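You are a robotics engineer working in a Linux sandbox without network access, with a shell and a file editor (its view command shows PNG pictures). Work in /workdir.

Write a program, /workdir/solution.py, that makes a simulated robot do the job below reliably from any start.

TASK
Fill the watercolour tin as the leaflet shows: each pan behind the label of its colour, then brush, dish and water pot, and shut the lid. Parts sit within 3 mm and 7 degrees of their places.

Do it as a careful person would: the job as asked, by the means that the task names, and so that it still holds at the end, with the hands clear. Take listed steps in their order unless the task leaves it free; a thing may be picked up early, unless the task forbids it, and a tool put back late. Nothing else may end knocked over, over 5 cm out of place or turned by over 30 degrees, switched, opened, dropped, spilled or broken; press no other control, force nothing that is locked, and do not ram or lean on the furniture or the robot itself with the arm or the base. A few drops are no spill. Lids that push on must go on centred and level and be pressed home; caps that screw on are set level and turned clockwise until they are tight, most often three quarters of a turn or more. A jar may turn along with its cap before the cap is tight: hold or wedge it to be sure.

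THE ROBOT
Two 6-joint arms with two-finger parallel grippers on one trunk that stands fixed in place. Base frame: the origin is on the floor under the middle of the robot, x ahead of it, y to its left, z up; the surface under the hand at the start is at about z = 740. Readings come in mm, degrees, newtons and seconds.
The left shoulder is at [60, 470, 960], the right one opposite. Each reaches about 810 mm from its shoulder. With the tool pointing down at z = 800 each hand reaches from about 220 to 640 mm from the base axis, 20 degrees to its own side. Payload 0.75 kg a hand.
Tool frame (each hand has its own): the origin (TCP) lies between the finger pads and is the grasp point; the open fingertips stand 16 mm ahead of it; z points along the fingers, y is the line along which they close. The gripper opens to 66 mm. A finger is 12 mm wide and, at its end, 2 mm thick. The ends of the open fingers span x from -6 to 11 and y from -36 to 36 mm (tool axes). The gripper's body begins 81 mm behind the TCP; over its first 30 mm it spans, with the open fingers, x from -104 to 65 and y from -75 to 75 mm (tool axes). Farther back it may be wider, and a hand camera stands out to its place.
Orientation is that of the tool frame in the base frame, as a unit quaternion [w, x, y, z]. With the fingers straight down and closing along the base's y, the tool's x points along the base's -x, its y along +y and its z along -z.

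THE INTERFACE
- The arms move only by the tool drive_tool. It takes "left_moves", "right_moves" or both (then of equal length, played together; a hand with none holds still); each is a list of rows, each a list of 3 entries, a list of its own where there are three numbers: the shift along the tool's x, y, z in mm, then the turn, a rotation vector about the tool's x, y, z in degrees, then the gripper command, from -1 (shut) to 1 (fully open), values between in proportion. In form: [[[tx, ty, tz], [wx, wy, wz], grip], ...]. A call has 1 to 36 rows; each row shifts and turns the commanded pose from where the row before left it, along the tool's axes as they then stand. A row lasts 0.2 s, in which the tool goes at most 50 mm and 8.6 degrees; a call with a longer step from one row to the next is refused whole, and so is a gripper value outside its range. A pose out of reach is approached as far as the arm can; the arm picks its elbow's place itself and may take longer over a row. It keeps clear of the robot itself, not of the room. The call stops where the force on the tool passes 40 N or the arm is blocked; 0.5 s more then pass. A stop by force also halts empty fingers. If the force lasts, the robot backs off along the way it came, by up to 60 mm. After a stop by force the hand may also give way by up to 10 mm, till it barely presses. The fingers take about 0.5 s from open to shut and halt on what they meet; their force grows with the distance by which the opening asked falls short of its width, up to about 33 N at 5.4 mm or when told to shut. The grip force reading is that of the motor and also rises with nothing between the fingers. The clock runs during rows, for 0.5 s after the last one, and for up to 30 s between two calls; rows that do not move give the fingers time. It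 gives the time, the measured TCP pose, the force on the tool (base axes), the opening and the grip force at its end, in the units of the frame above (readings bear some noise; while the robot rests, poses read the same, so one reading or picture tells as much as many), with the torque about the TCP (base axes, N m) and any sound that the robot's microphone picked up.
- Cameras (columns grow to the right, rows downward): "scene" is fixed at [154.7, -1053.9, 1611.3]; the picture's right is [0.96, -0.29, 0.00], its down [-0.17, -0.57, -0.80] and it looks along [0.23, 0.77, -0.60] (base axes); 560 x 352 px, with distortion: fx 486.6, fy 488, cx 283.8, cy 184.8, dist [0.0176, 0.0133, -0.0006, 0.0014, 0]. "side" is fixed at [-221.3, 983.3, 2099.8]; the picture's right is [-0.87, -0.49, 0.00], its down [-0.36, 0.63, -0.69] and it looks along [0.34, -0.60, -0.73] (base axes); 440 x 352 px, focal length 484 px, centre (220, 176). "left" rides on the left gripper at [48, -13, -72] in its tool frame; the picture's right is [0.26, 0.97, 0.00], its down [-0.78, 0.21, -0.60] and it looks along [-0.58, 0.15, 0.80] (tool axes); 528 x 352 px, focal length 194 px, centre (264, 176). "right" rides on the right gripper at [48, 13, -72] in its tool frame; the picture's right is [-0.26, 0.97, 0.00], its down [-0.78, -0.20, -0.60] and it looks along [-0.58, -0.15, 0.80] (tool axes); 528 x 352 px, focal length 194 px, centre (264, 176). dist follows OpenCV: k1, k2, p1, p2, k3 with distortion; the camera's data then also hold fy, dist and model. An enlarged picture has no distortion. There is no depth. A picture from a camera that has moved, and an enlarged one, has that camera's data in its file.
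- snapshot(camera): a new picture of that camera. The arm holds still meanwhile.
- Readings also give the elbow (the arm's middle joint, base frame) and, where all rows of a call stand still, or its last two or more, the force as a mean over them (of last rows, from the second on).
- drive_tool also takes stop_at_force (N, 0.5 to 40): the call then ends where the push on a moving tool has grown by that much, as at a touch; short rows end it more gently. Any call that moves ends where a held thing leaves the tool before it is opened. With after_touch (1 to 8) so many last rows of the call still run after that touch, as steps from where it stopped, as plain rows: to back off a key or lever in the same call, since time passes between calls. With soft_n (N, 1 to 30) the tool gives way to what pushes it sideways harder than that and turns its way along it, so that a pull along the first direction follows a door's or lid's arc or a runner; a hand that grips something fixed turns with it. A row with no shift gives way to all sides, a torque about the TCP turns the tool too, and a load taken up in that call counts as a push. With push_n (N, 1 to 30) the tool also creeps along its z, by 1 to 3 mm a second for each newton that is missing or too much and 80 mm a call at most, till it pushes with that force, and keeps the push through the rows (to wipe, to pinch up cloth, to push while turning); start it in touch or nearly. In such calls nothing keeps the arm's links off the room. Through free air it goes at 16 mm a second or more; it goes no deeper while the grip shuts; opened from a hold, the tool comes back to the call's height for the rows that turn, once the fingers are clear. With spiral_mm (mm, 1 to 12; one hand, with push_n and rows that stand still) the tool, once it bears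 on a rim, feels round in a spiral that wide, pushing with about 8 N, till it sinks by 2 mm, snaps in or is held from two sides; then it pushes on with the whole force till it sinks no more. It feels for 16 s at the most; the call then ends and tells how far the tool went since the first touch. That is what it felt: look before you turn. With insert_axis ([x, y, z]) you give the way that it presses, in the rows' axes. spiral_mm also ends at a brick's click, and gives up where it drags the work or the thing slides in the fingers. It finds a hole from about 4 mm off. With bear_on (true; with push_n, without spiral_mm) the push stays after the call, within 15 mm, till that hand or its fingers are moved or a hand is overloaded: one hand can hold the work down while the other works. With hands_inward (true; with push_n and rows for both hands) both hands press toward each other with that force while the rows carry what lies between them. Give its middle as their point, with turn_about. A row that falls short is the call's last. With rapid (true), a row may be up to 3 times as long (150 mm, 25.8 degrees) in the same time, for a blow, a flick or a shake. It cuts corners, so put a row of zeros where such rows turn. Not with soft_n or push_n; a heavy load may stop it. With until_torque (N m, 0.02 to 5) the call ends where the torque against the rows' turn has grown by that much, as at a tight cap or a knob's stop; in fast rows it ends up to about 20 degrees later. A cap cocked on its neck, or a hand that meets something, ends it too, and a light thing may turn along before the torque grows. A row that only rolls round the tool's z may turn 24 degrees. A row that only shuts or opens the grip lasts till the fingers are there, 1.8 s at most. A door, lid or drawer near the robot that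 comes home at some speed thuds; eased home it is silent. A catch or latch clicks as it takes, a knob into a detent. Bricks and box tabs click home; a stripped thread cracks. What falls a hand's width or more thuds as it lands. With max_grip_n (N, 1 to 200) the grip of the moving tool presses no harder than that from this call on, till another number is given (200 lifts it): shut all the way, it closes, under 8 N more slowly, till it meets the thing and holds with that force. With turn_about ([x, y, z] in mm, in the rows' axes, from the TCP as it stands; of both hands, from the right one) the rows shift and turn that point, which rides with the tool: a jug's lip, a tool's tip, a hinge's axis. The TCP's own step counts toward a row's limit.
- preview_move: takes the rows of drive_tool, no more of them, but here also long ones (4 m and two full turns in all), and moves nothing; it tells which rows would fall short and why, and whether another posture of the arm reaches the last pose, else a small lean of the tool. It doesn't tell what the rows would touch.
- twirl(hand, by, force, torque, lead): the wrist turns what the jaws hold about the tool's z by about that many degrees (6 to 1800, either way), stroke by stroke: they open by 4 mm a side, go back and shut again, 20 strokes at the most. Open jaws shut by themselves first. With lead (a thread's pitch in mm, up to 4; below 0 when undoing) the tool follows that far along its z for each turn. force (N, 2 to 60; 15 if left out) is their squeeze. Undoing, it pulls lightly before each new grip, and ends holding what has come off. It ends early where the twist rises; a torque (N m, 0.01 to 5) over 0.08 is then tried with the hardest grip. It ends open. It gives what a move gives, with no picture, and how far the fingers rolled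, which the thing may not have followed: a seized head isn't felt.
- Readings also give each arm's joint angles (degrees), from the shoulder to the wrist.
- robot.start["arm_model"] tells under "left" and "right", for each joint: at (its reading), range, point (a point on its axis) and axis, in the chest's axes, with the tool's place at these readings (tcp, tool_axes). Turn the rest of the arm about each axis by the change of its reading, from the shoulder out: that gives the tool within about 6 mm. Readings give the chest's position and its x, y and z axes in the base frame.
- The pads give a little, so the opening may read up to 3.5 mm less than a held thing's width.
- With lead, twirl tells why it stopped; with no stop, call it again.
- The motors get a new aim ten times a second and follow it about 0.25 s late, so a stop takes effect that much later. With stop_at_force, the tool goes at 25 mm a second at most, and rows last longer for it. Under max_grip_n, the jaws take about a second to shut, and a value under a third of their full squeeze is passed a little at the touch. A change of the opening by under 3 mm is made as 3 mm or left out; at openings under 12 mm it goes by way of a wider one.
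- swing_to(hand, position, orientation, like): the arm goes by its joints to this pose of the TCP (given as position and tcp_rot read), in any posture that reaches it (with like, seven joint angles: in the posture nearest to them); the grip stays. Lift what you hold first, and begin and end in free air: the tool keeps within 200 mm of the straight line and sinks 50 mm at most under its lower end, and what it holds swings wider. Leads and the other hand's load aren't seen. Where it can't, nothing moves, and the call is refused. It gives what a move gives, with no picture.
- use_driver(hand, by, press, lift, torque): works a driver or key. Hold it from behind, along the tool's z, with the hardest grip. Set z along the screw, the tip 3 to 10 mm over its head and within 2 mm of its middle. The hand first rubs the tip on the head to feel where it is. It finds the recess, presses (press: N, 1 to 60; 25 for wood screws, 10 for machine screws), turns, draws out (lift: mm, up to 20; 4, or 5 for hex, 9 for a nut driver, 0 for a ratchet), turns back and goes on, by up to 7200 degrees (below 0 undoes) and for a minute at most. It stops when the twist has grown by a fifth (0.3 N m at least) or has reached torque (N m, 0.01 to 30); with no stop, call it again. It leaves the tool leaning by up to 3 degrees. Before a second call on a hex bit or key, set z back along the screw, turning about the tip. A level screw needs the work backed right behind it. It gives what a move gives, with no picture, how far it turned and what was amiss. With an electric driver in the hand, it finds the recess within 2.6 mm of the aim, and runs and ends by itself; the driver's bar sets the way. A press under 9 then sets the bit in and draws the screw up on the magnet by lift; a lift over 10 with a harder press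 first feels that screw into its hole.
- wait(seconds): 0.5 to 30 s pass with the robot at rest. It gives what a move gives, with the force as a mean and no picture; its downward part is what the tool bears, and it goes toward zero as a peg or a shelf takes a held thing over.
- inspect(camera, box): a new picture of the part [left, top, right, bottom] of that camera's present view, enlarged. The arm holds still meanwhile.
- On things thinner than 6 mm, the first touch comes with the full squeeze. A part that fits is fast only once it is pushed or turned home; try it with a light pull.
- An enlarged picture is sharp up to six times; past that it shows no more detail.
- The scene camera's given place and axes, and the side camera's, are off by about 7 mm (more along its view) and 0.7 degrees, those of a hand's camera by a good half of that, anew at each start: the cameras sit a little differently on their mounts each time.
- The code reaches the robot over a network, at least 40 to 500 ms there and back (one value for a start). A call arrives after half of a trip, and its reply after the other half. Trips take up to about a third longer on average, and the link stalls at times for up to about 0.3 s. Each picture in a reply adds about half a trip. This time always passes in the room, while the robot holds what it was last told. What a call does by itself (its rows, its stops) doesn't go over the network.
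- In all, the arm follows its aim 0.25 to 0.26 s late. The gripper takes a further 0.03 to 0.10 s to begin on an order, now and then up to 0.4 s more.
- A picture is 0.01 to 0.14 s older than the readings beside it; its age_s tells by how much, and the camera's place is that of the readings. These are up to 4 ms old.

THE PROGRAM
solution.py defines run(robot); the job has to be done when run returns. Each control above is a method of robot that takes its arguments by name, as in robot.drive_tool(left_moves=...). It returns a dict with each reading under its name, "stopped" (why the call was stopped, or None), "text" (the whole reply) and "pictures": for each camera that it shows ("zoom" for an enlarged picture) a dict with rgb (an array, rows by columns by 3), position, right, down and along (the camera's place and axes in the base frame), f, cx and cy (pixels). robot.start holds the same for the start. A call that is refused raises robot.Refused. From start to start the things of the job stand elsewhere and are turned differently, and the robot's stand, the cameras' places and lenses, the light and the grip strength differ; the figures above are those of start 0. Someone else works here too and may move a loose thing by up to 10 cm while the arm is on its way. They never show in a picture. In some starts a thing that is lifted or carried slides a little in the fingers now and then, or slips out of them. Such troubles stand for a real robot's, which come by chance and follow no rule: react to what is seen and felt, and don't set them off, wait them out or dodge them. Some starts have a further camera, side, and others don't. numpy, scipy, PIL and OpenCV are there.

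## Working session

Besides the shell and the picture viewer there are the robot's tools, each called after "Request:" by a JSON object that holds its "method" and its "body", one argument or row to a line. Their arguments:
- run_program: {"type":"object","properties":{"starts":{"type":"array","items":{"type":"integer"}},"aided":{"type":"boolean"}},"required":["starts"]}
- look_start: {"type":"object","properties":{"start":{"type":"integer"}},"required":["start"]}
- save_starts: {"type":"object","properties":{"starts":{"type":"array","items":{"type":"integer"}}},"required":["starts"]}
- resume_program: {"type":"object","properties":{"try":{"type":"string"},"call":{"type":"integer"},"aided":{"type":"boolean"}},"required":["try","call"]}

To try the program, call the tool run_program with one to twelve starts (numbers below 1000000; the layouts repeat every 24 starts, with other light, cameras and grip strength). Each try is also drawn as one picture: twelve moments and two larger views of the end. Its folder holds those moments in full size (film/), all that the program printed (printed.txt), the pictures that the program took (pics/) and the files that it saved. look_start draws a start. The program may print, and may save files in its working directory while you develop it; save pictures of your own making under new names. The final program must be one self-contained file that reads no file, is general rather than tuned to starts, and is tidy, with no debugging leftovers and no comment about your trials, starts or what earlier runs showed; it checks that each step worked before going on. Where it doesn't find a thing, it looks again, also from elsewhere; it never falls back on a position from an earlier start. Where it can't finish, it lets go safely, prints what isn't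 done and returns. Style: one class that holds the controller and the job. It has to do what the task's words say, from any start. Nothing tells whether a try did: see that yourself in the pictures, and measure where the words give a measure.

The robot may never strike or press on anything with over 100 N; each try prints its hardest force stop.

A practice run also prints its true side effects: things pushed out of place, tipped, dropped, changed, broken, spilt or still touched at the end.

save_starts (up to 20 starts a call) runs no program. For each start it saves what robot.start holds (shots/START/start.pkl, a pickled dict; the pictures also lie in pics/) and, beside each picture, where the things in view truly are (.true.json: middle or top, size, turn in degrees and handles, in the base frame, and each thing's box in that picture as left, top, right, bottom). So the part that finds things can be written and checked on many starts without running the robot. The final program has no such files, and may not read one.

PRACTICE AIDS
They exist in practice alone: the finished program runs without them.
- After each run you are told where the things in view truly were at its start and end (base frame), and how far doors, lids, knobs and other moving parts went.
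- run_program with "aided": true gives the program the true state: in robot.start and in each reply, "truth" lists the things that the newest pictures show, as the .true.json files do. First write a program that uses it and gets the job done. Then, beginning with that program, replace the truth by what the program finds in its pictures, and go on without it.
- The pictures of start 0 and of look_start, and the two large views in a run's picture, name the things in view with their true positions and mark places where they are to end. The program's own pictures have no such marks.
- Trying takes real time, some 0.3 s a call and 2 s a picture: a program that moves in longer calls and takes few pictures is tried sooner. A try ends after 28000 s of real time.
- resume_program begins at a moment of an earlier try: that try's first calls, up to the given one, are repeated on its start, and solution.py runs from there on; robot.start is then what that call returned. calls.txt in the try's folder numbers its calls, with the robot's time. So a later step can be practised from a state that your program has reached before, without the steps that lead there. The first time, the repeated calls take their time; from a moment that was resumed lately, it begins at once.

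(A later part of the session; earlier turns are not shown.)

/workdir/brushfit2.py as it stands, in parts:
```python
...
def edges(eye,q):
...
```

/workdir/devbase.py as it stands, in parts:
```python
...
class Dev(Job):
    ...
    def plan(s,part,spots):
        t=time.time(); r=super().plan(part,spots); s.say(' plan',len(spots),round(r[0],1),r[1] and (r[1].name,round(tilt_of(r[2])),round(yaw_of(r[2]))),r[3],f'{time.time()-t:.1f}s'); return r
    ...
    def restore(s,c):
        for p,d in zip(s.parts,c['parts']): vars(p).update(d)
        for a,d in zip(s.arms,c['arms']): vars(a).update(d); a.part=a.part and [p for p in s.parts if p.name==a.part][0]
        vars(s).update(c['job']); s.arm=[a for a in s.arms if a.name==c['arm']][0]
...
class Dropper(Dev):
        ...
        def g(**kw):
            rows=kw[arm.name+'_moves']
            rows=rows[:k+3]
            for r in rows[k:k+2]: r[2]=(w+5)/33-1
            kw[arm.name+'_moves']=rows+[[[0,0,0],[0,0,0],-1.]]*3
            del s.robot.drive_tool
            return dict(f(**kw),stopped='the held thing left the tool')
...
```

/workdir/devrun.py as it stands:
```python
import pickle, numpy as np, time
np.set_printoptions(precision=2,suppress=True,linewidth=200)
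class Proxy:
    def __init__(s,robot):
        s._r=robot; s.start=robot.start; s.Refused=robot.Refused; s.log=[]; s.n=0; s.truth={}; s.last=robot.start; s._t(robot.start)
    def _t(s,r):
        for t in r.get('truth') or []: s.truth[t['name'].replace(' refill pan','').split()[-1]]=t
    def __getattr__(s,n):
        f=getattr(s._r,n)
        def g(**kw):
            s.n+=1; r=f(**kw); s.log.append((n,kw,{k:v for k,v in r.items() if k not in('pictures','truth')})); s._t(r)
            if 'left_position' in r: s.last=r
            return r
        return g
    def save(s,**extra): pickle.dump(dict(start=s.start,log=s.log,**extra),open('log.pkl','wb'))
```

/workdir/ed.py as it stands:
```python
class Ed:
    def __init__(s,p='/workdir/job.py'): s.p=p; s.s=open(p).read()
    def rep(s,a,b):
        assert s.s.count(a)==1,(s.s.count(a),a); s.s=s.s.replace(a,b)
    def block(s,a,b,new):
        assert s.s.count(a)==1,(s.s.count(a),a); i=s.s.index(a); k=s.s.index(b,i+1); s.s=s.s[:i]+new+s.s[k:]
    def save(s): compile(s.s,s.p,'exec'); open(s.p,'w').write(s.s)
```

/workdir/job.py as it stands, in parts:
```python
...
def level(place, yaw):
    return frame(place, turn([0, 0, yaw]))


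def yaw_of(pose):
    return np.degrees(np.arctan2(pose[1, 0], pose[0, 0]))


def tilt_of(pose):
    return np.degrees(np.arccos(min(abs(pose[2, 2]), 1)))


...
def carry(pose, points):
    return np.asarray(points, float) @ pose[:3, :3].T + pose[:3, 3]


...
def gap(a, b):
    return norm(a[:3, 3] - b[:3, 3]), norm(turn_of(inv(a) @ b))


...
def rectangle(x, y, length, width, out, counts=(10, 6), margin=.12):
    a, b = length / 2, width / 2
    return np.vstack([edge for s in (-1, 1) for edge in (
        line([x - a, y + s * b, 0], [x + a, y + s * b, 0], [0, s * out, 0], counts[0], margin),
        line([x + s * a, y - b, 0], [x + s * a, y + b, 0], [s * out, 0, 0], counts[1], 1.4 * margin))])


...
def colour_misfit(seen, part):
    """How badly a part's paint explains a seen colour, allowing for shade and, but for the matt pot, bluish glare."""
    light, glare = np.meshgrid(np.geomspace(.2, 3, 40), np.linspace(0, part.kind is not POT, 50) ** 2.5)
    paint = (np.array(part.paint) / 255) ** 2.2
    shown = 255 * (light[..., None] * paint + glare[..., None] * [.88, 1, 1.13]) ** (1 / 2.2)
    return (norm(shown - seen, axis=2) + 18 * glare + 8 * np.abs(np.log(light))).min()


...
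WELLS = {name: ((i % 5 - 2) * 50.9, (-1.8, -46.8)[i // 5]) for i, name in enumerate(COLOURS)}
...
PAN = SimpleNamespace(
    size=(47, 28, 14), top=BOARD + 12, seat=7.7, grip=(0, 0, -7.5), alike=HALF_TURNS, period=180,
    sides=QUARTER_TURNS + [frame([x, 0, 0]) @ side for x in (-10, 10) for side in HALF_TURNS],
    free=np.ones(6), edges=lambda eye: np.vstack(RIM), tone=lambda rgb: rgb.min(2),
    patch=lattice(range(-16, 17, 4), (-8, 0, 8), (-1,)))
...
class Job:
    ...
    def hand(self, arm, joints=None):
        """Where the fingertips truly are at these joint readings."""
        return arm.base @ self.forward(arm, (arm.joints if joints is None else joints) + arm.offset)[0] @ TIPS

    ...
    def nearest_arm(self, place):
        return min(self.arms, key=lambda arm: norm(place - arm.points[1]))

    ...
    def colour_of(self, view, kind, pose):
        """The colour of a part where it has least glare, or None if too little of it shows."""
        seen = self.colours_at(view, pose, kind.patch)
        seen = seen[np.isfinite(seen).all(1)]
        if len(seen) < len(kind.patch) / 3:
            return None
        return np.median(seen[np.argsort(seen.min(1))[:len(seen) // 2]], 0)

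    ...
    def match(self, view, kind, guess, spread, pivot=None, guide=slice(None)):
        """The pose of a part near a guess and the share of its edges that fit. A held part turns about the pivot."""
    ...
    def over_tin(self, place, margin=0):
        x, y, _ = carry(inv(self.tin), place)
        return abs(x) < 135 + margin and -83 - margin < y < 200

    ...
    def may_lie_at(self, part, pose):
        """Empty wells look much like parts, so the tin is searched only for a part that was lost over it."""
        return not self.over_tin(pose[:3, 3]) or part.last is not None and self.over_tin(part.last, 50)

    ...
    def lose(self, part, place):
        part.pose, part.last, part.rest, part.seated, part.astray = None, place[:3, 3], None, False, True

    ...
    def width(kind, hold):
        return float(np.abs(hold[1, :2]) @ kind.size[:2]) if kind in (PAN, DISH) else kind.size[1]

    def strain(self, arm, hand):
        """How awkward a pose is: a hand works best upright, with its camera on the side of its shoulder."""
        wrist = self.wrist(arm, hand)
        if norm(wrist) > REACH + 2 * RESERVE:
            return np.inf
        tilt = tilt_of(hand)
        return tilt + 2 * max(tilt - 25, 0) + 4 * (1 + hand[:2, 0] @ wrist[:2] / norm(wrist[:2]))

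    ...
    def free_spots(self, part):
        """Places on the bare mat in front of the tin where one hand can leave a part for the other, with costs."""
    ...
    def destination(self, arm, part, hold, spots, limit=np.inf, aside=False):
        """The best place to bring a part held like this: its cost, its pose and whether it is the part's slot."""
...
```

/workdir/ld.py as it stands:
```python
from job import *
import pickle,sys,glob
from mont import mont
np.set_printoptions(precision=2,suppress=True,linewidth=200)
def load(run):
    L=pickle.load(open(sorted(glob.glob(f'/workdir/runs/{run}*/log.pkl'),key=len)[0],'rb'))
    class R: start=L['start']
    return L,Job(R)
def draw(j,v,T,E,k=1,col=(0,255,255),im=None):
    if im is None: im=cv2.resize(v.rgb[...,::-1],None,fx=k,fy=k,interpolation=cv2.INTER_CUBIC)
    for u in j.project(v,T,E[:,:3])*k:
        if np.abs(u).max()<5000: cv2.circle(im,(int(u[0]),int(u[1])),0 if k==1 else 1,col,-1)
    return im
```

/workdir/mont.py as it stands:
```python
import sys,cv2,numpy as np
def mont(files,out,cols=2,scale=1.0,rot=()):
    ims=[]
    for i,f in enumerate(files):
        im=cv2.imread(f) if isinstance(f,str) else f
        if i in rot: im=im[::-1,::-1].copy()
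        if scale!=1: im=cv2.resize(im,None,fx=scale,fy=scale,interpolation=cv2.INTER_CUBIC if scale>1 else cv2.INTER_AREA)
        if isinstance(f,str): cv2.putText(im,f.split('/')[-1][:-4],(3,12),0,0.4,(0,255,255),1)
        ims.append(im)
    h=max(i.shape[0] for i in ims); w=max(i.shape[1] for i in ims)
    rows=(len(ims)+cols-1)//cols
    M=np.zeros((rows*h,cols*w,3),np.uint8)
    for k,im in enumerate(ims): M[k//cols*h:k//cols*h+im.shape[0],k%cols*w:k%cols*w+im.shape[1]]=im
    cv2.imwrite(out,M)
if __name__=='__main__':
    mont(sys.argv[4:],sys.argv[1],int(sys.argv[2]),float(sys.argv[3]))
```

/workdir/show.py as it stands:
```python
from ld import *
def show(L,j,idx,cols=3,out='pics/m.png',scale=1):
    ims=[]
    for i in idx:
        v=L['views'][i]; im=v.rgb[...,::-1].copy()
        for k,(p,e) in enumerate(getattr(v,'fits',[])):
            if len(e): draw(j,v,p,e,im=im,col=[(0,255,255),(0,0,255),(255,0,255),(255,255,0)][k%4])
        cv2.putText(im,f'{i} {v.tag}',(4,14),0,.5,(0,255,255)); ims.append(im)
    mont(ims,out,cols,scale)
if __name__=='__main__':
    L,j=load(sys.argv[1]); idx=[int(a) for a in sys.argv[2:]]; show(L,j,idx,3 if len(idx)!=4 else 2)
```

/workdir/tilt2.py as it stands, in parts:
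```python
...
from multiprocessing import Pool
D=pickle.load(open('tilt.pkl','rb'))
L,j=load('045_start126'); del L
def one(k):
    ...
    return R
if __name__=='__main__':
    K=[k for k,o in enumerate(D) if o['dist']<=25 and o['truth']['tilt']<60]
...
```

```bash
cd /workdir; python show.py 054_start196 60 61 62 64 70 69; cp pics/m.png pics/m1.png; python show.py 054_start205 96 103 104 105 107 119; sed -n 330,350p runs/054_start205/trace.txt | cut -c1-200
```

```text
[412 v125 675s] INSTALL orange
[412 v125 675s]  plan 0 194.4 ('left', 35, 90) 59.00000000000001 0.5s
[412 v125 675s]  plan 69 58.7 ('left', 8, 0) 40.000000000000014 0.8s
[414 v126 680s]   part confirm 128 1.0 0.4 [3.7 0.2 1.6] [ 0.  0. -1.] z762.6
[415 v126 683s]   ease take z770.8 [ 0.5 -0.7  2.8] [2.1, -2.1, 0.7] 
[416 v127 683s]   part confirm 128 1.0 0.4 [0.2 0.2 0.3] [0.  0.1 0. ] z762.9
[417 v127 686s]   ease take z756.1 [0.9 0.7 0.3] [0.0, 0.7, -1.0] 
[418 v127 686s]   lower 0.3 last 0 
[421 v128 689s]   part see_hold 94 0.94 0.24 [ 0.1 -0.   0. ] [ 0.   0.1 -0. ] z788.7
[423 v129 692s]   part see_hold 78 0.76 0.22 [ 0. -0. -0.] [ 0.  0. -0.] z801.1
[423 v129 692s]   part see_hold 78 0.78 0.22 [ 0.1 -0.   0. ] [ 0.  0. -0.] z801.1
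[423 v129 692s]   part see_hold 79 0.75 0.23 [ 0.1 -0.1  0.1] [ 0.   0.1 -0. ] z801.2
[423 v129 692s]   part see_hold 86 0.79 0.34 [ 0.1 -0.1  0. ] [ 0.   0.2 -0. ] z801.2
[424 v130 692s]   tin see_both OK 107 0.82 0.2 [2.2 0.3 0.6] [ 0.2 -0.  -0.7] z750.1 tilt0.1
[426 v130 697s]   ease set_down z745.2 [ 1.4 -1.3  3.6] [4.3, -6.5, 0.3] 
[429 v130 703s]   LETGO calls 3 rose 34.0 at [ 21.  -86.2  -2.8] tilt 9
[430 v131 703s]   part confirm 127 0.99 0.4 [ 0.3 -0.1  0. ] [ 0.   0.  -0.1] z754.0
[430 v131 703s] INSTALL orange
[430 v131 703s]  plan 0 21.0 ('right', 15, 180) 40.0 0.3s
[433 v132 713s]   part confirm 128 1.0 0.39 [ 1.3  0.5 -0.5] [ 0.  -0.   0.1] z753.5
[434 v132 716s]   ease take z762.3 [-0.8 -2.3 -1.8] [-4.7, -6.0, -0.5] 
```

View /workdir/pics/m1.png

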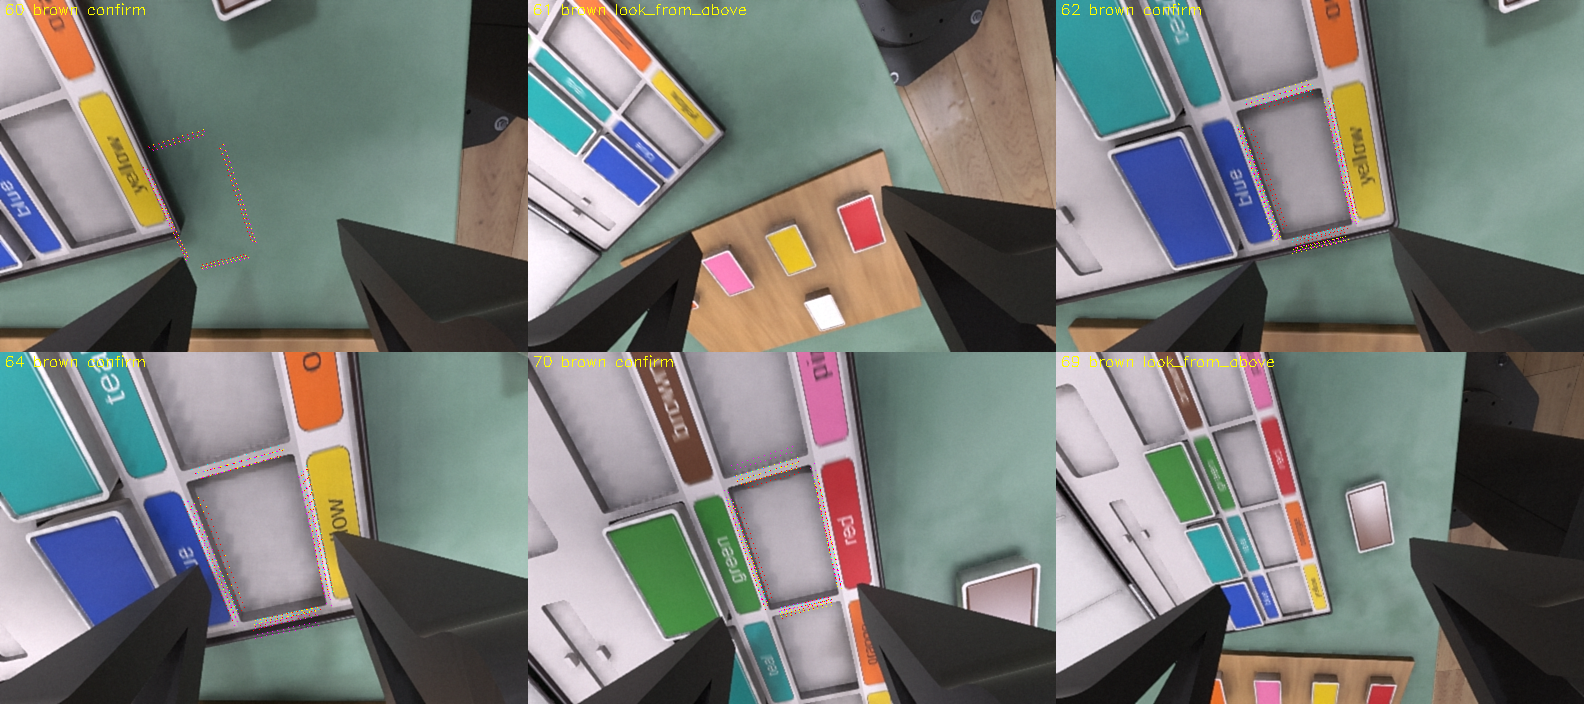

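View /workdir/pics/m.png

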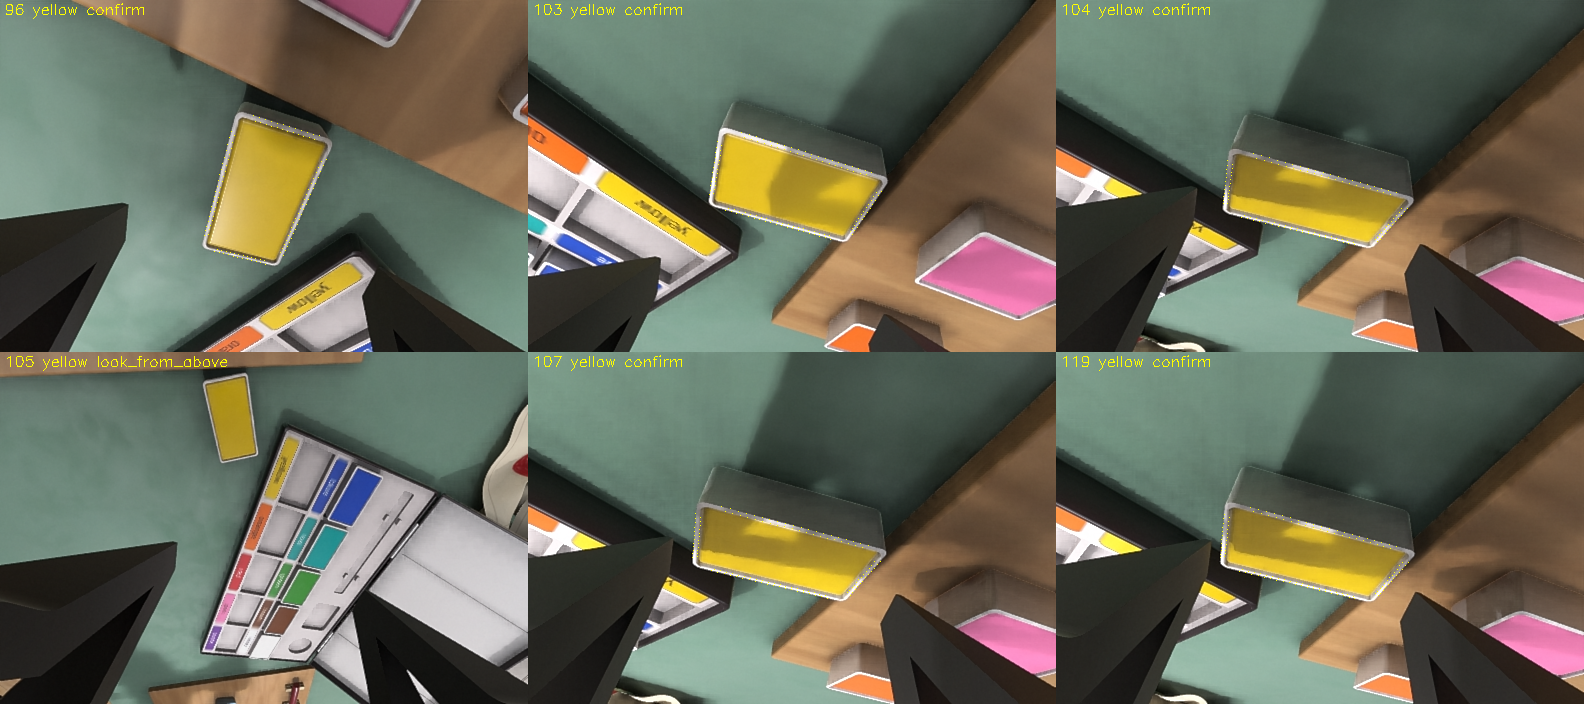

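```bash
cd /workdir; python show.py 054_start206 54 55 56 57 60 63; cp pics/m.png pics/m1.png; python show.py 054_start216 130 131 132 133; grep -E "v13[0-4] " runs/054_start216/trace.txt | cut -c1-170; cat stress.py
```

```text
[443 v130 689s]   part confirm 6 0.09 0.12 [  0.9 -22.1   0.8] [-0.   0.   9.4] z752.4
[443 v130 689s]   part confirm 15 0.2 0.13 [ -0.6 -26.7   0.1] [-0.   0.   4.7] z752.1
[443 v130 689s]   part confirm 8 0.1 0.13 [  0.3 -25.3   0.9] [-0.   0.6  7.1] z752.6
[443 v130 689s] TROUBLE it is not where it was 23.7
[445 v130 692s] INSTALL brush
[447 v131 695s] scan brush:412,-39,108/19 dish:423,-238,84/6 pot:416,-306,0/7
[447 v131 695s]  plan 0 240 None None 0.4s
[447 v131 695s]  plan 19 88.5 ('right', 0, 0) 19 0.6s
[450 v132 707s]   part confirm 74 0.66 0.21 [-5.4 -4.9 -1. ] [-0.   0.   2.2] z764.0
[450 v132 707s]   part confirm 89 0.78 0.22 [-5.1 -4.2  0.1] [-0.   0.   1.3] z752.1
[450 v132 707s]   part confirm 79 0.68 0.22 [-5.4 -4.8 -1.5] [-0.  -0.   2.1] z763.5
[450 v132 707s] TROUBLE it is not where it was 19.1
[452 v132 710s] INSTALL brush
[454 v133 715s] scan dish:423,-238,84/6 pot:416,-306,0/7
[457 v134 726s] scan brush:301,61,-69/5 dish:423,-238,84/6 pot:416,-306,0/7
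[457 v134 726s]  plan 0 12.6 ('left', 0, 180) 24 0.4s
from ld import *
import devbase,time,copy
runs='047_start144 047_start145 048_start146 048_start147 048_start148 048_start149 048_start150 048_start151 048_start152 048_start153 048_start154 048_start155 048_start156 048_start157 047_start134 045_start135 045_start136 045_start137 045_start138 045_start139'.split()
k=int(sys.argv[1]); rng=np.random.default_rng(k)
for run in runs[k::2]:
    L,j=load(run)
    c=[c for n,c in sorted(L['points'].items())][0]
    for trial in range(2):
        devbase.Dev.restore(j,copy.deepcopy(c))
        tx,ty=rng.uniform(400,510),rng.choice([-1,1])*rng.uniform(90,190)
        dyaw=rng.uniform(-115,-68)-yaw_of(j.tin)
        D=level([tx,ty,0],dyaw*0)@frame([-j.tin[0,3],-j.tin[1,3],0])
        j.tin=D@j.tin; j.surveyed=j.tin; j.mat.camera=D@j.mat.camera; j.mat.hand=D@j.mat.hand
        for p in j.parts:
            if p.pose is not None: p.pose=D@p.pose
        out=[]; t=time.time()
        for p in j.parts:
            if p.pose is None: out.append(p.name+':unseen'); continue
            s=''
            for n in range(5):
                r=j.plan(p,[])
                if r[0]>35: r=j.plan(p,j.free_spots(p))
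                if r[1] is None: s+=f'X({p.pose[0,3]:.0f},{p.pose[1,3]:.0f})'; break
                arm=r[1]; arm.part=p
                hold=frame(rng.normal(size=3)*[1,0,1],turn([0,rng.normal()*1.5,0]))@inv(r[2])
                cost,place,home=j.destination(arm,p,hold,[])
                if cost>35: cost,place,home=j.destination(arm,p,hold,j.free_spots(p))
                arm.part=None
                s+=arm.name[0]+f'{tilt_of(r[2]):.0f}'
                if place is None: s+='B'; p.relays+=1; continue
                if home: p.seated=True; p.rest=p.slot; break
                p.pose=level(place[:3,3],yaw_of(place)); p.relays+=1
            else: s+='LOOP'
            if not p.seated: p.pose=None
            if n or 'X' in s: out.append(p.name+':'+s)
        ok=any(all(j.reaches(arm,j.fork(arm,style,*pose),REACH+10,4) for pose in ((135,23,70),(135,23),(95,),(58,),(58,8,60))) for style,arm in product(FORKS,j.arms))
        print(run,j.tin[:2,3].round(),round(yaw_of(j.tin)),'fork',ok,' '.join(out),f'{time.time()-t:.0f}s',flush=True)
```

View /workdir/pics/m1.png

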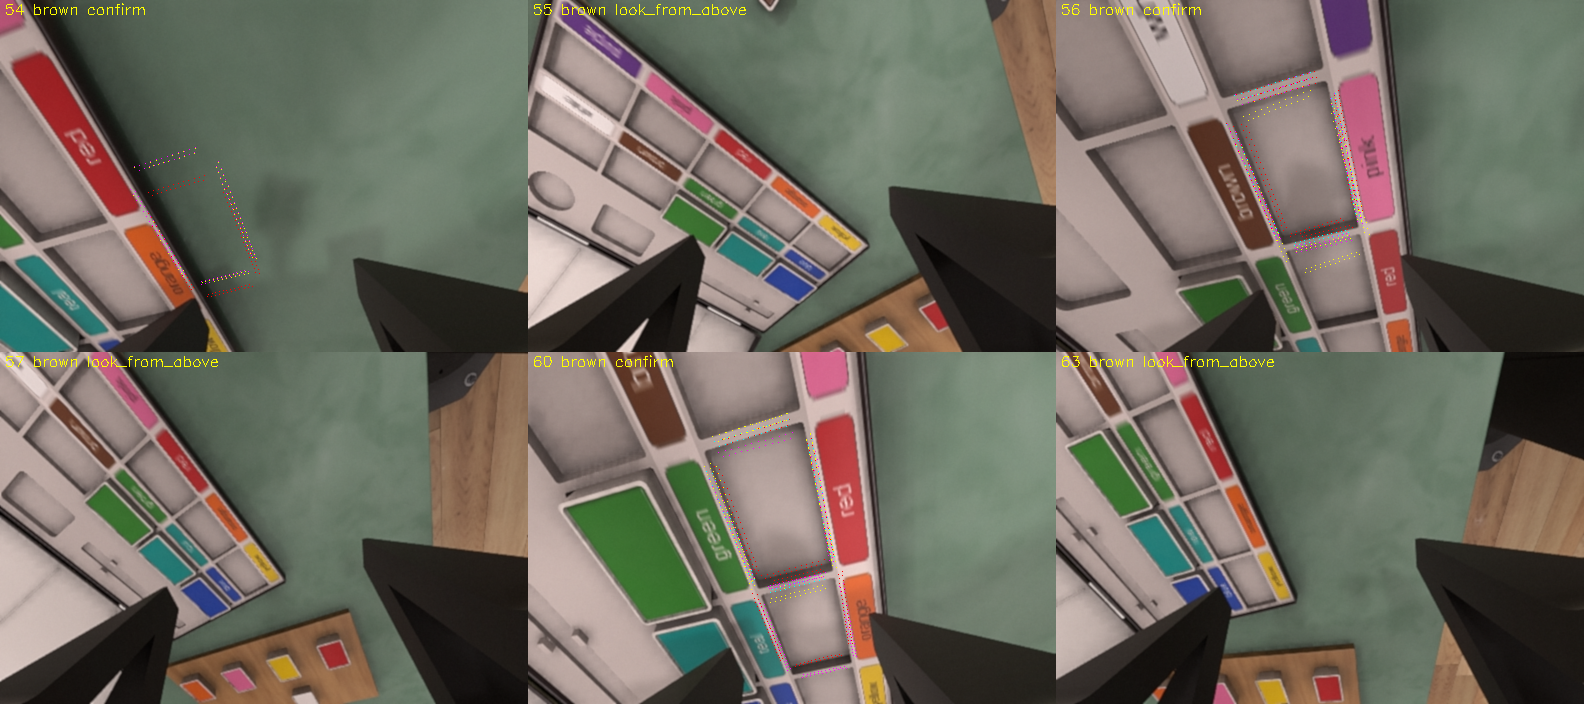

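View /workdir/pics/m.png

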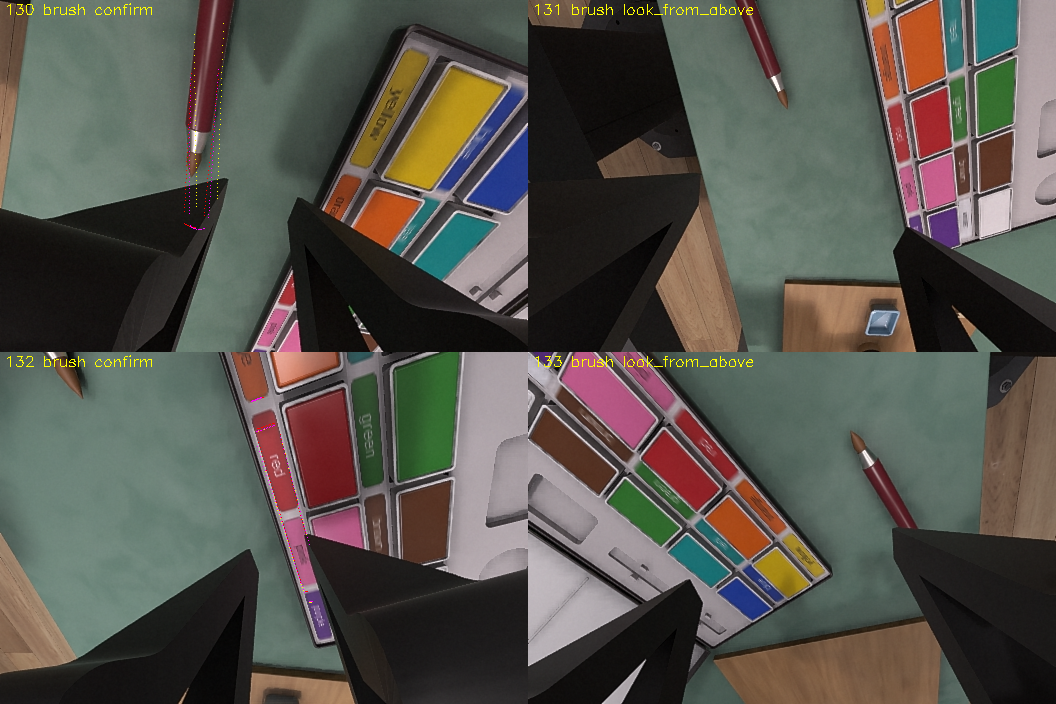

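```bash
cd /workdir; sed -i 's/^        for p in j.parts:\n            if p.pose is not None: p.pose=D@p.pose//' stress.py; (python stress.py 0 > /tmp/a0.txt & python stress.py 1 > /tmp/a1.txt; wait); cat > e1.py <<'EOF'
from ed import Ed
e=Ed()
e.rep('''pose=None, colour=None, last=None, rest=None, misses=[], seated=False,
                                      astray=False, relays=0, tries=0)''','''pose=None, colour=None, last=None, rest=None, misses=[], blocked=[], seated=False,
                                      astray=False, in_tin=False, relays=0, tries=0)''')
e.rep('''        """Empty wells look much like parts, so the tin is searched only for a part that was lost over it."""
        return not self.over_tin(pose[:3, 3]) or part.last is not None and self.over_tin(part.last, 50)
''','''        """Wells and labels look much like parts, so the tin is searched only for a part that was lost over it."""
        return part.in_tin or not self.over_tin(pose[:3, 3])

    def empty_well(self, pose, colour):
        pose = inv(self.tin) @ pose
        return np.ptp(colour) < 12 and abs(pose[1, 0]) < .15 and norm(pose[:2, 3] - [*WELLS.values()], axis=1).min() < 15
''')
e.rep('''                if colour is not None and any(colour_misfit(colour, part) < 21 and self.may_lie_at(part, pose)
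                                              for part in owners):
''','''                if colour is not None and not self.empty_well(pose, colour) and any(
                        colour_misfit(colour, part) < 21 and self.may_lie_at(part, pose) for part in owners):
''')
e.rep('''    def lose(self, part, place):
''','''    def lose(self, part, place, scatter=0):
        part.in_tin |= self.over_tin(place[:3, 3], scatter)
''')
e.rep('self.lose(part, self.hand(arm))','self.lose(part, self.hand(arm), 50)')
e.rep('''        finisher, spots = self.nearest_arm(carry(self.tin, part.slot[:3, 3])), []
''','''        finisher, spots = min(self.arms, key=lambda arm: norm(
            carry(self.tin, part.slot[:3, 3] - [90 * arm.side, 0, 0]) - arm.points[1])), []
''')
e.rep('''            width = self.width(kind, inv(grasp))
            cost = (.3 * self.strain(arm, part.pose @ grasp) + .6 * (width - kind.size[1]) + 2 * (slacks[0] - slack)
                    + 1.1 * abs(side[0, 3] - kind.sides[0][0, 3])
''','''            width, hand = self.width(kind, inv(grasp)), part.pose @ grasp
            blocked = sum(gap(hand, other)[0] < 20 and abs(hand[:3, 1] @ other[:3, 1]) > .9 for other in part.blocked)
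            cost = (.3 * self.strain(arm, hand) + .6 * (width - kind.size[1]) + 2 * (slacks[0] - slack)
                    + 1.1 * abs(side[0, 3] - kind.sides[0][0, 3]) + 25 * blocked
''')
e.rep('''> 3.5:
            self.lose(part, part.pose)
''','''> 3.5:
            part.blocked.append(part.pose @ grasp)
            self.lose(part, part.pose)
''')
e.save()
EOF
python e1.py; awk 'length>120' job.py; (python stress.py 0 > /tmp/b0.txt & python stress.py 1 > /tmp/b1.txt; wait); for f in a b; do cat /tmp/${f}0.txt /tmp/${f}1.txt | tr ' ' '\n' | grep : | sed 's/.*://; s/[0-9]//g' | sort | uniq -c | sort -rn | tr '\n' ' '; echo; done
```

```text
        return np.ptp(colour) < 12 and abs(pose[1, 0]) < .15 and norm(pose[:2, 3] - [*WELLS.values()], axis=1).min() < 15
    112 lr      66 rl      14 unseen       4 X(,)       2 rr       1 ll 
    112 lr      66 rl      14 unseen       4 X(,)       2 rr       1 ll 
```

```bash
cd /workdir; cat > e1.py <<'EOF'
from ed import Ed
e=Ed()
e.rep('''        pose = inv(self.tin) @ pose
        return np.ptp(colour) < 12 and abs(pose[1, 0]) < .15 and norm(pose[:2, 3] - [*WELLS.values()], axis=1).min() < 15
''','''        pose = inv(self.tin) @ pose
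        nearest = min(norm(pose[:2, 3] - well) for well in WELLS.values())
        return nearest < 15 and abs(pose[1, 0]) < .15 and np.ptp(colour) < 12
''')
e.save()
EOF
python e1.py; grep -h -E "X\(|:l[0-9]+l|:r[0-9]+r" /tmp/b?.txt | cut -c1-220; cat > sim1.py <<'EOF'
from ld import *
import devbase,copy
L,j=load(sys.argv[1]); c=L['points'][int(sys.argv[2])]
devbase.Dev.restore(j,copy.deepcopy(c))
for p in j.parts:
    if p.pose is None or p.seated: continue
    s=''
    for n in range(5):
        r=j.plan(p,[])
        if r[0]>35: r=j.plan(p,j.free_spots(p))
        if r[1] is None: s+='X'; break
        arm=r[1]; arm.part=p; hold=inv(r[2])
        cost,place,home=j.destination(arm,p,hold,[])
        if cost>35: cost,place,home=j.destination(arm,p,hold,j.free_spots(p))
        arm.part=None
        s+=f' {arm.name[0]}{tilt_of(r[2]):.0f}/{r[0]:.0f}'
        if home: p.seated=True; p.rest=p.slot; break
        p.pose=level(place[:3,3],yaw_of(place)); p.relays+=1; s+=str((inv(j.tin)@place)[:2,3].round())
    print(p.name,s)
EOF
python sim1.py 054_start205 285; grep -E " plan |INSTALL" runs/054_start205/trace.txt | sed -n '/yellow/,/orange/p' | tail -9
```

```text
047_start144 [ 448. -185.] -72 fork True blue:l8r0 brown:l8r0 orange:l15r0 red:unseen purple:r30r0 white:l8r0 7s
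048_start156 [ 472. -179.] -113 fork True blue:l25r8 teal:l15r0 brown:l15r0 yellow:l15r8 orange:X(590,36) pink:l30r0 white:l15r0 7s
048_start153 [ 487. -144.] -94 fork True blue:l25r15 teal:l0r0 green:unseen brown:l8r0 yellow:l8r0 orange:X(638,105) red:l0r0 pink:l30r0 white:l0r0 7s
048_start153 [ 448. -171.] -94 fork True blue:l20r0 teal:l0r0 green:unseen brown:l0r0 yellow:l0r0 orange:X(599,78) pink:l25r0 white:l0r0 7s
048_start155 [483. 104.] -83 fork True green:r0l0 white:l0l25 brush:r20l0 dish:r0l30 pot:r0l30 10s
048_start155 [ 498. -140.] -83 fork True blue:l30r15 teal:l0r0 brown:l8r0 orange:X(652,75) red:l0r0 pink:l25r0 white:l0r0 7s
048_start157 [ 431. -185.] -113 fork True blue:l15r0 green:unseen brown:l15r0 orange:l20r0 purple:r35r0 white:l15r0 6s
yellow  l8/58[ -30. -134.] r25/45
orange  l8/58[ -30. -134.] r15/21
red  r25/34
pink  l8/58[ -30. -134.] r0/1
purple  r0/4
brush  r0/36[ -30. -118.] r25/53
dish  r0/12
pot  r0/2
[358 v111 584s]  plan 0 101.7 ('left', 30, 90) 59.00000000000001 0.2s
[358 v111 584s]  plan 71 102.3 ('left', 30, 90) 59.00000000000001 0.3s
[368 v113 605s] INSTALL yellow
[370 v114 609s]  plan 0 100.7 ('left', 30, 90) 59.00000000000001 0.7s
[370 v114 609s]  plan 71 122.2 ('left', 30, 90) 59.00000000000001 0.7s
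[380 v116 630s] INSTALL yellow
[382 v117 633s]  plan 0 120.3 ('left', 30, 90) 54.00000000000001 0.6s
[382 v117 633s]  plan 71 112.4 ('left', 30, 90) 54.00000000000001 0.3s
[412 v125 675s] INSTALL orange
```

```bash
cd /workdir; cp job.py dev/job_v14.py; cat > up1.py <<'EOF'
from ld import *
import devbase,time
from multiprocessing import Pool
D=pickle.load(open('tilt.pkl','rb'))
L,j=load('045_start126'); del L
UP=SimpleNamespace(**dict(vars(PAN),edges=lambda eye: rectangle(0,0,46.6,27.6,-1,(28,18),.12)))
def one(k):
    o=D[k]; g=o['guess']; g=level(g[:3,3],yaw_of(g)); v=o['view']; v.fits=[]
    R=[j.match(v,UP,level([*g[:2,3],z],yaw_of(g)),[2,2,8,9,9,3]) for z in (754,763)]
    p,s=max(R,key=lambda r:r[1]); c=j.colour_of(v,UP,p)
    return p,s,c
if __name__=='__main__':
    K=[k for k,o in enumerate(D) if o['dist']<=25 and o['truth']['tilt']>100]
    K2=[k for k,o in enumerate(D) if o['dist']>25 and o['kind']=='PAN']
    with Pool(2) as Q: R=Q.map(one,K); R2=Q.map(one,K2)
    ims=[]
    for k,(p,s,c) in zip(K,R):
        o=D[k]; print(k,o['run'][5:],o['i'],o['name'],o['truth']['tilt'],round(s,2),'dz',round(p[2,3]-7-o['truth']['centre'][2],1),round(tilt_of(p)),c)
        im=draw(j,o['view'],p,UP.edges(0),col=(0,0,255)); cv2.putText(im,f'{k} {s:.2f}',(4,14),0,.5,(0,255,255)); ims.append(im)
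    mont(ims[:24:2],'pics/m.png',4,.75)
    print(np.percentile([r[1] for r in R2],[50,75,90,95,99,100]))
    for k,r in zip(K2,R2):
        if r[1]>.72: print(k,D[k]['run'][5:],D[k]['i'],round(r[1],2),r[0][2,3].round(),r[2])
EOF
time python up1.py
```

```text
57 052_start180 116 white 180 0.8 dz -2.3 0 [159.45 162.46 160.68]
80 052_start182 199 brown 180 0.8 dz -3.2 0 [159.6  162.59 161.1 ]
82 052_start182 209 green 180 0.75 dz -7.8 1 [166.36 169.22 166.46]
85 052_start182 251 brown 180 0.79 dz -2.5 0 [170.84 174.24 172.87]
95 052_start182 419 green 180 0.98 dz -3.8 1 [165.02 168.82 168.14]
109 052_start183 115 white 180 0.8 dz -10.2 0 [146.4  150.19 148.56]
114 052_start183 149 brown 180 0.8 dz -10.0 0 [156.97 158.52 157.44]
116 052_start183 159 white 180 0.8 dz -10.2 0 [130.74 131.78 131.73]
120 052_start183 178 white 180 0.8 dz -10.7 0 [165.31 167.75 167.91]
128 052_start183 218 white 180 0.68 dz -6.7 0 [145.13 146.8  147.11]
130 052_start183 242 yellow 162 0.72 dz 0.3 0 [156.57 158.59 160.57]
161 052_start185 113 blue 180 0.8 dz -4.1 1 [189.57 192.93 192.69]
163 052_start185 194 blue 180 0.7 dz -0.6 0 [178.1  180.91 180.39]
170 052_start185 248 blue 180 1.0 dz -1.6 1 [201.89 205.58 204.76]
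171 052_start185 253 red 160 0.77 dz 4.1 0 [168.23 172.01 171.16]
196 043_start96 375 teal 180 1.0 dz -0.7 1 [206.72 211.08 210.22]
198 043_start97 173 blue 180 0.8 dz -9.6 0 [188.84 191.63 189.49]
201 043_start97 372 blue 180 0.8 dz -9.9 0 [181.42 184.29 181.88]
202 043_start97 507 blue 180 0.8 dz -9.8 0 [199.35 202.24 199.43]
203 043_start97 546 blue 180 0.8 dz -9.8 0 [192.51 196.42 193.58]
206 043_start98 126 white 180 0.79 dz -2.1 0 [194.14 196.8  196.2 ]
207 043_start98 151 white 180 0.98 dz -5.3 1 [205.42 208.91 206.85]
208 043_start98 176 white 180 0.7 dz -4.3 1 [190.64 194.42 193.09]
209 043_start98 201 white 180 1.0 dz -5.4 1 [185.23 188.09 186.76]
211 043_start98 230 white 180 0.5 dz -0.4 0 [184.79 187.65 185.69]
213 043_start98 254 white 180 0.79 dz -2.2 0 [186.7  190.42 188.51]
220 043_start98 300 white 180 0.78 dz 8.2 0 [195.26 198.03 196.52]
224 043_start98 327 white 180 0.78 dz 6.3 1 [177.75 181.14 179.65]
226 043_start98 356 white 180 0.7 dz -4.2 1 [205.44 209.46 207.86]
230 043_start98 393 white 180 0.72 dz -4.5 1 [195.98 199.54 198.12]
231 043_start98 418 white 180 0.7 dz -2.9 2 [196.11 199.68 197.36]
232 043_start98 427 white 180 0.79 dz -2.7 0 [193.99 196.71 195.08]
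233 043_start98 452 white 180 0.0 dz -1.8 0 [205.06 208.57 206.46]
234 043_start98 477 white 180 0.99 dz -4.9 1 [183.16 186.2  184.66]
235 043_start98 502 white 180 0.99 dz -5.0 1 [189.7  192.96 190.32]
236 043_start98 527 white 180 0.78 dz 9.9 1 [186.88 190.31 188.41]
242 043_start98 572 white 180 0.72 dz 9.2 0 [181.26 184.34 183.24]
245 043_start98 605 white 180 0.99 dz -4.7 1 [199.06 201.89 200.2 ]
[0.8  0.86 0.95 0.98 0.99 1.  ]
1 051_start169 45 0.98 762.0 [137.43 137.66 138.23]
2 051_start169 46 0.8 760.0 [125.47 124.72 125.2 ]
4 051_start173 45 0.79 761.0 [105.41 106.12 106.55]
5 051_start173 50 0.74 753.0 [104.99 103.84 104.16]
6 051_start173 55 0.79 763.0 [150.7  151.36 150.73]
7 051_start173 61 0.79 754.0 [102.94 103.71 103.45]
8 051_start173 67 0.97 760.0 [142.71 143.27 144.57]
9 051_start173 68 0.88 754.0 [122.35 121.6  119.69]
10 051_start173 74 0.86 753.0 [164.   163.03 164.18]
11 051_start173 80 0.83 751.0 [148.39 150.14 150.96]
13 051_start173 97 0.84 754.0 [131.52 132.36 132.8 ]
14 051_start173 111 0.84 752.0 [114.85 114.79 115.66]
15 051_start173 125 0.8 762.0 [122.03 121.58 121.56]
16 051_start173 141 0.9 765.0 [149.52 150.51 152.16]
17 051_start175 39 0.8 764.0 [148.34 148.66 150.14]
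19 051_start177 48 0.76 762.0 [160.01 158.17 159.29]
23 051_start177 65 0.78 762.0 [173.53 172.88 174.03]
24 051_start177 66 0.8 758.0 [160.27 159.89 160.55]
25 051_start177 67 0.98 757.0 [139.91 138.95 138.98]
26 051_start177 73 0.8 762.0 [159.95 159.55 160.36]
27 051_start177 80 0.98 763.0 [150.76 150.8  152.53]
28 051_start177 88 0.92 754.0 [127.6  128.14 129.25]
29 051_start177 102 0.8 762.0 [167.74 167.79 168.28]
30 051_start177 103 0.97 756.0 [104.36 104.04 103.47]
32 051_start177 110 0.76 758.0 [166.11 167.27 168.26]
33 051_start177 124 0.96 763.0 [127.1  127.3  126.21]
34 051_start177 136 0.98 765.0 [122.05 121.08 119.47]
35 051_start177 150 0.95 763.0 [115.86 116.63 114.66]
36 051_start179 39 0.8 755.0 [173.33 177.14 175.58]
37 051_start179 44 0.97 763.0 [146.14 147.21 145.5 ]
38 051_start179 45 0.8 760.0 [141.69 140.28 138.64]
39 051_start179 50 0.9 754.0 [168.   170.38 170.05]
40 051_start179 56 0.84 754.0 [154.66 155.41 154.79]
41 051_start179 66 0.99 762.0 [122.78 125.46 126.1 ]
42 051_start179 72 0.8 765.0 [133.42 134.42 135.75]
43 051_start179 78 0.91 761.0 [132.37 134.4  131.87]
44 051_start179 87 0.91 755.0 [128.83 130.06 130.57]
45 051_start179 101 0.86 754.0 [140.61 142.02 141.02]
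46 051_start179 115 0.83 766.0 [141.85 144.63 142.84]
47 052_start180 66 0.88 753.0 [132.21 130.9  130.8 ]
48 052_start180 67 0.78 757.0 [117.49 116.82 115.44]
49 052_start180 68 0.79 757.0 [103.5  101.43 103.14]
51 052_start180 79 0.89 753.0 [144.47 144.37 146.38]
52 052_start180 85 0.86 752.0 [116.89 118.28 118.41]
53 052_start180 91 0.92 752.0 [140.56 139.99 142.31]
54 052_start180 99 0.75 761.0 [123.22 121.78 123.03]
56 052_start180 111 0.89 753.0 [134.14 134.19 133.71]
58 052_start180 121 0.98 760.0 [118.64 119.21 120.4 ]
61 052_start180 166 0.84 762.0 [127.33  54.    58.92]
62 052_start180 171 0.92 754.0 [144.53 143.98 146.87]
65 052_start180 189 0.98 764.0 [125.33 126.43 128.83]
66 052_start180 194 0.92 753.0 [136.7  136.62 137.58]
73 052_start181 58 0.73 765.0 [ 53.93 127.4   50.1 ]
78 052_start182 175 0.73 752.0 [146.42 146.46 147.69]
79 052_start182 180 0.83 752.0 [161.57 161.5  161.12]
81 052_start182 204 0.83 757.0 [172.81 173.2  172.1 ]
83 052_start182 214 0.8 762.0 [127.68 127.8  128.39]
84 052_start182 226 0.88 757.0 [104.58 103.97 104.96]
96 052_start182 423 0.78 760.0 [164.86 164.33 164.64]
103 052_start183 86 0.78 764.0 [154.77 154.92 156.83]
104 052_start183 91 0.82 763.0 [116.85 117.3  119.25]
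105 052_start183 96 0.8 764.0 [151.29 152.27 153.51]
106 052_start183 97 0.8 759.0 [142.68 143.55 143.91]
107 052_start183 102 0.83 755.0 [121.64 122.45 124.32]
108 052_start183 107 0.95 755.0 [164.14 165.03 165.8 ]
110 052_start183 120 0.82 754.0 [178.21 180.17 180.62]
112 052_start183 130 0.78 763.0 [151.43 151.99 153.05]
113 052_start183 136 0.95 757.0 [192.97 195.32 196.05]
117 052_start183 164 0.82 754.0 [143.02 143.37 146.05]
118 052_start183 172 0.92 754.0 [146.27 147.3  149.03]
119 052_start183 173 0.79 759.0 [96.69 95.75 97.18]
121 052_start183 183 0.8 764.0 [153.29 154.16 155.85]
122 052_start183 188 0.86 754.0 [125.22 124.37 128.82]
123 052_start183 193 0.82 754.0 [145.45 146.59 147.99]
124 052_start183 201 0.84 754.0 [155.99 155.31 158.36]
125 052_start183 206 0.82 763.0 [139.42 139.77 141.83]
126 052_start183 207 0.78 760.0 [102.93 102.57 104.27]
127 052_start183 212 0.8 754.0 [146.95 146.19 148.71]
129 052_start183 223 0.85 754.0 [145.43 146.48 149.18]
132 052_start183 252 0.82 756.0 [134.01 134.58 135.75]
133 052_start183 258 0.83 754.0 [152.63 153.88 156.19]
139 052_start184 96 0.95 750.0 [167.92 170.18 171.48]
140 052_start184 102 0.86 751.0 [152.57 152.5  155.02]
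143 052_start184 185 0.79 764.0 [136.55 135.46 136.05]
144 052_start184 192 0.76 761.0 [125.42 123.51 123.71]
145 052_start184 213 0.86 755.0 [151.86 154.07 157.04]
146 052_start184 234 0.8 763.0 [162.13 164.29 166.24]
147 052_start184 239 0.82 755.0 [153.28 155.35 158.18]
164 052_start185 196 0.8 761.0 [111.47 110.22 110.76]
165 052_start185 198 0.96 756.0 [128.4  127.03 127.9 ]
166 052_start185 199 0.85 753.0 [109.82 106.94 105.88]
167 052_start185 204 0.78 754.0 [150.89 151.54 154.18]
168 052_start185 210 0.86 754.0 [152.79 151.39 153.41]
169 052_start185 221 0.85 753.0 [126.62 127.58 129.94]
172 052_start185 262 0.8 754.0 [102.46 103.22 107.12]
173 052_start185 271 0.79 763.0 [155.19 153.99 158.48]
174 052_start185 272 0.82 754.0 [134.87 135.85 137.2 ]
175 052_start185 273 0.79 758.0 [143.5  143.55 146.25]
176 052_start185 283 0.79 763.0 [145.35 144.39 147.76]
177 052_start185 284 0.8 754.0 [152.58 153.32 154.88]
178 052_start185 285 0.79 753.0 [149.55 150.36 152.97]
182 042_start72 66 0.89 753.0 [113.79 113.79 115.35]
183 042_start72 71 0.79 763.0 [144.97 145.31 146.65]
186 042_start72 85 0.79 763.0 [158.27 157.07 157.33]
187 042_start72 92 0.8 762.0 [157.05 157.4  157.69]
188 042_start72 101 0.84 764.0 [170.65 174.   174.64]
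190 042_start80 55 1.0 764.0 [ 64.51 158.94  62.86]
192 043_start100 50 1.0 755.0 [130.59 130.35 131.46]
194 043_start96 31 0.91 763.0 [132.35 131.41 132.32]
195 043_start96 32 0.73 759.0 [123.77 123.06 122.68]
197 043_start97 46 0.8 762.0 [149.05 149.36 148.28]
199 043_start97 188 0.82 760.0 [134.09 132.95 132.8 ]
200 043_start97 189 0.88 751.0 [141.38 140.16 140.79]
215 043_start98 259 0.88 764.0 [132.97 132.38 128.9 ]
217 043_start98 267 0.8 756.0 [131.53 129.76 127.93]
228 043_start98 364 0.73 765.0 [133.33 129.95 126.94]
244 043_start98 580 0.73 765.0 [129.1  125.94 121.47]
254 044_start110 18 0.81 753.0 [ 37.26  60.8  137.77]
257 044_start121 56 0.98 765.0 [161.64 137.89   5.42]
real	0m37.799s
user	1m4.187s
sys	0m8.222s
```

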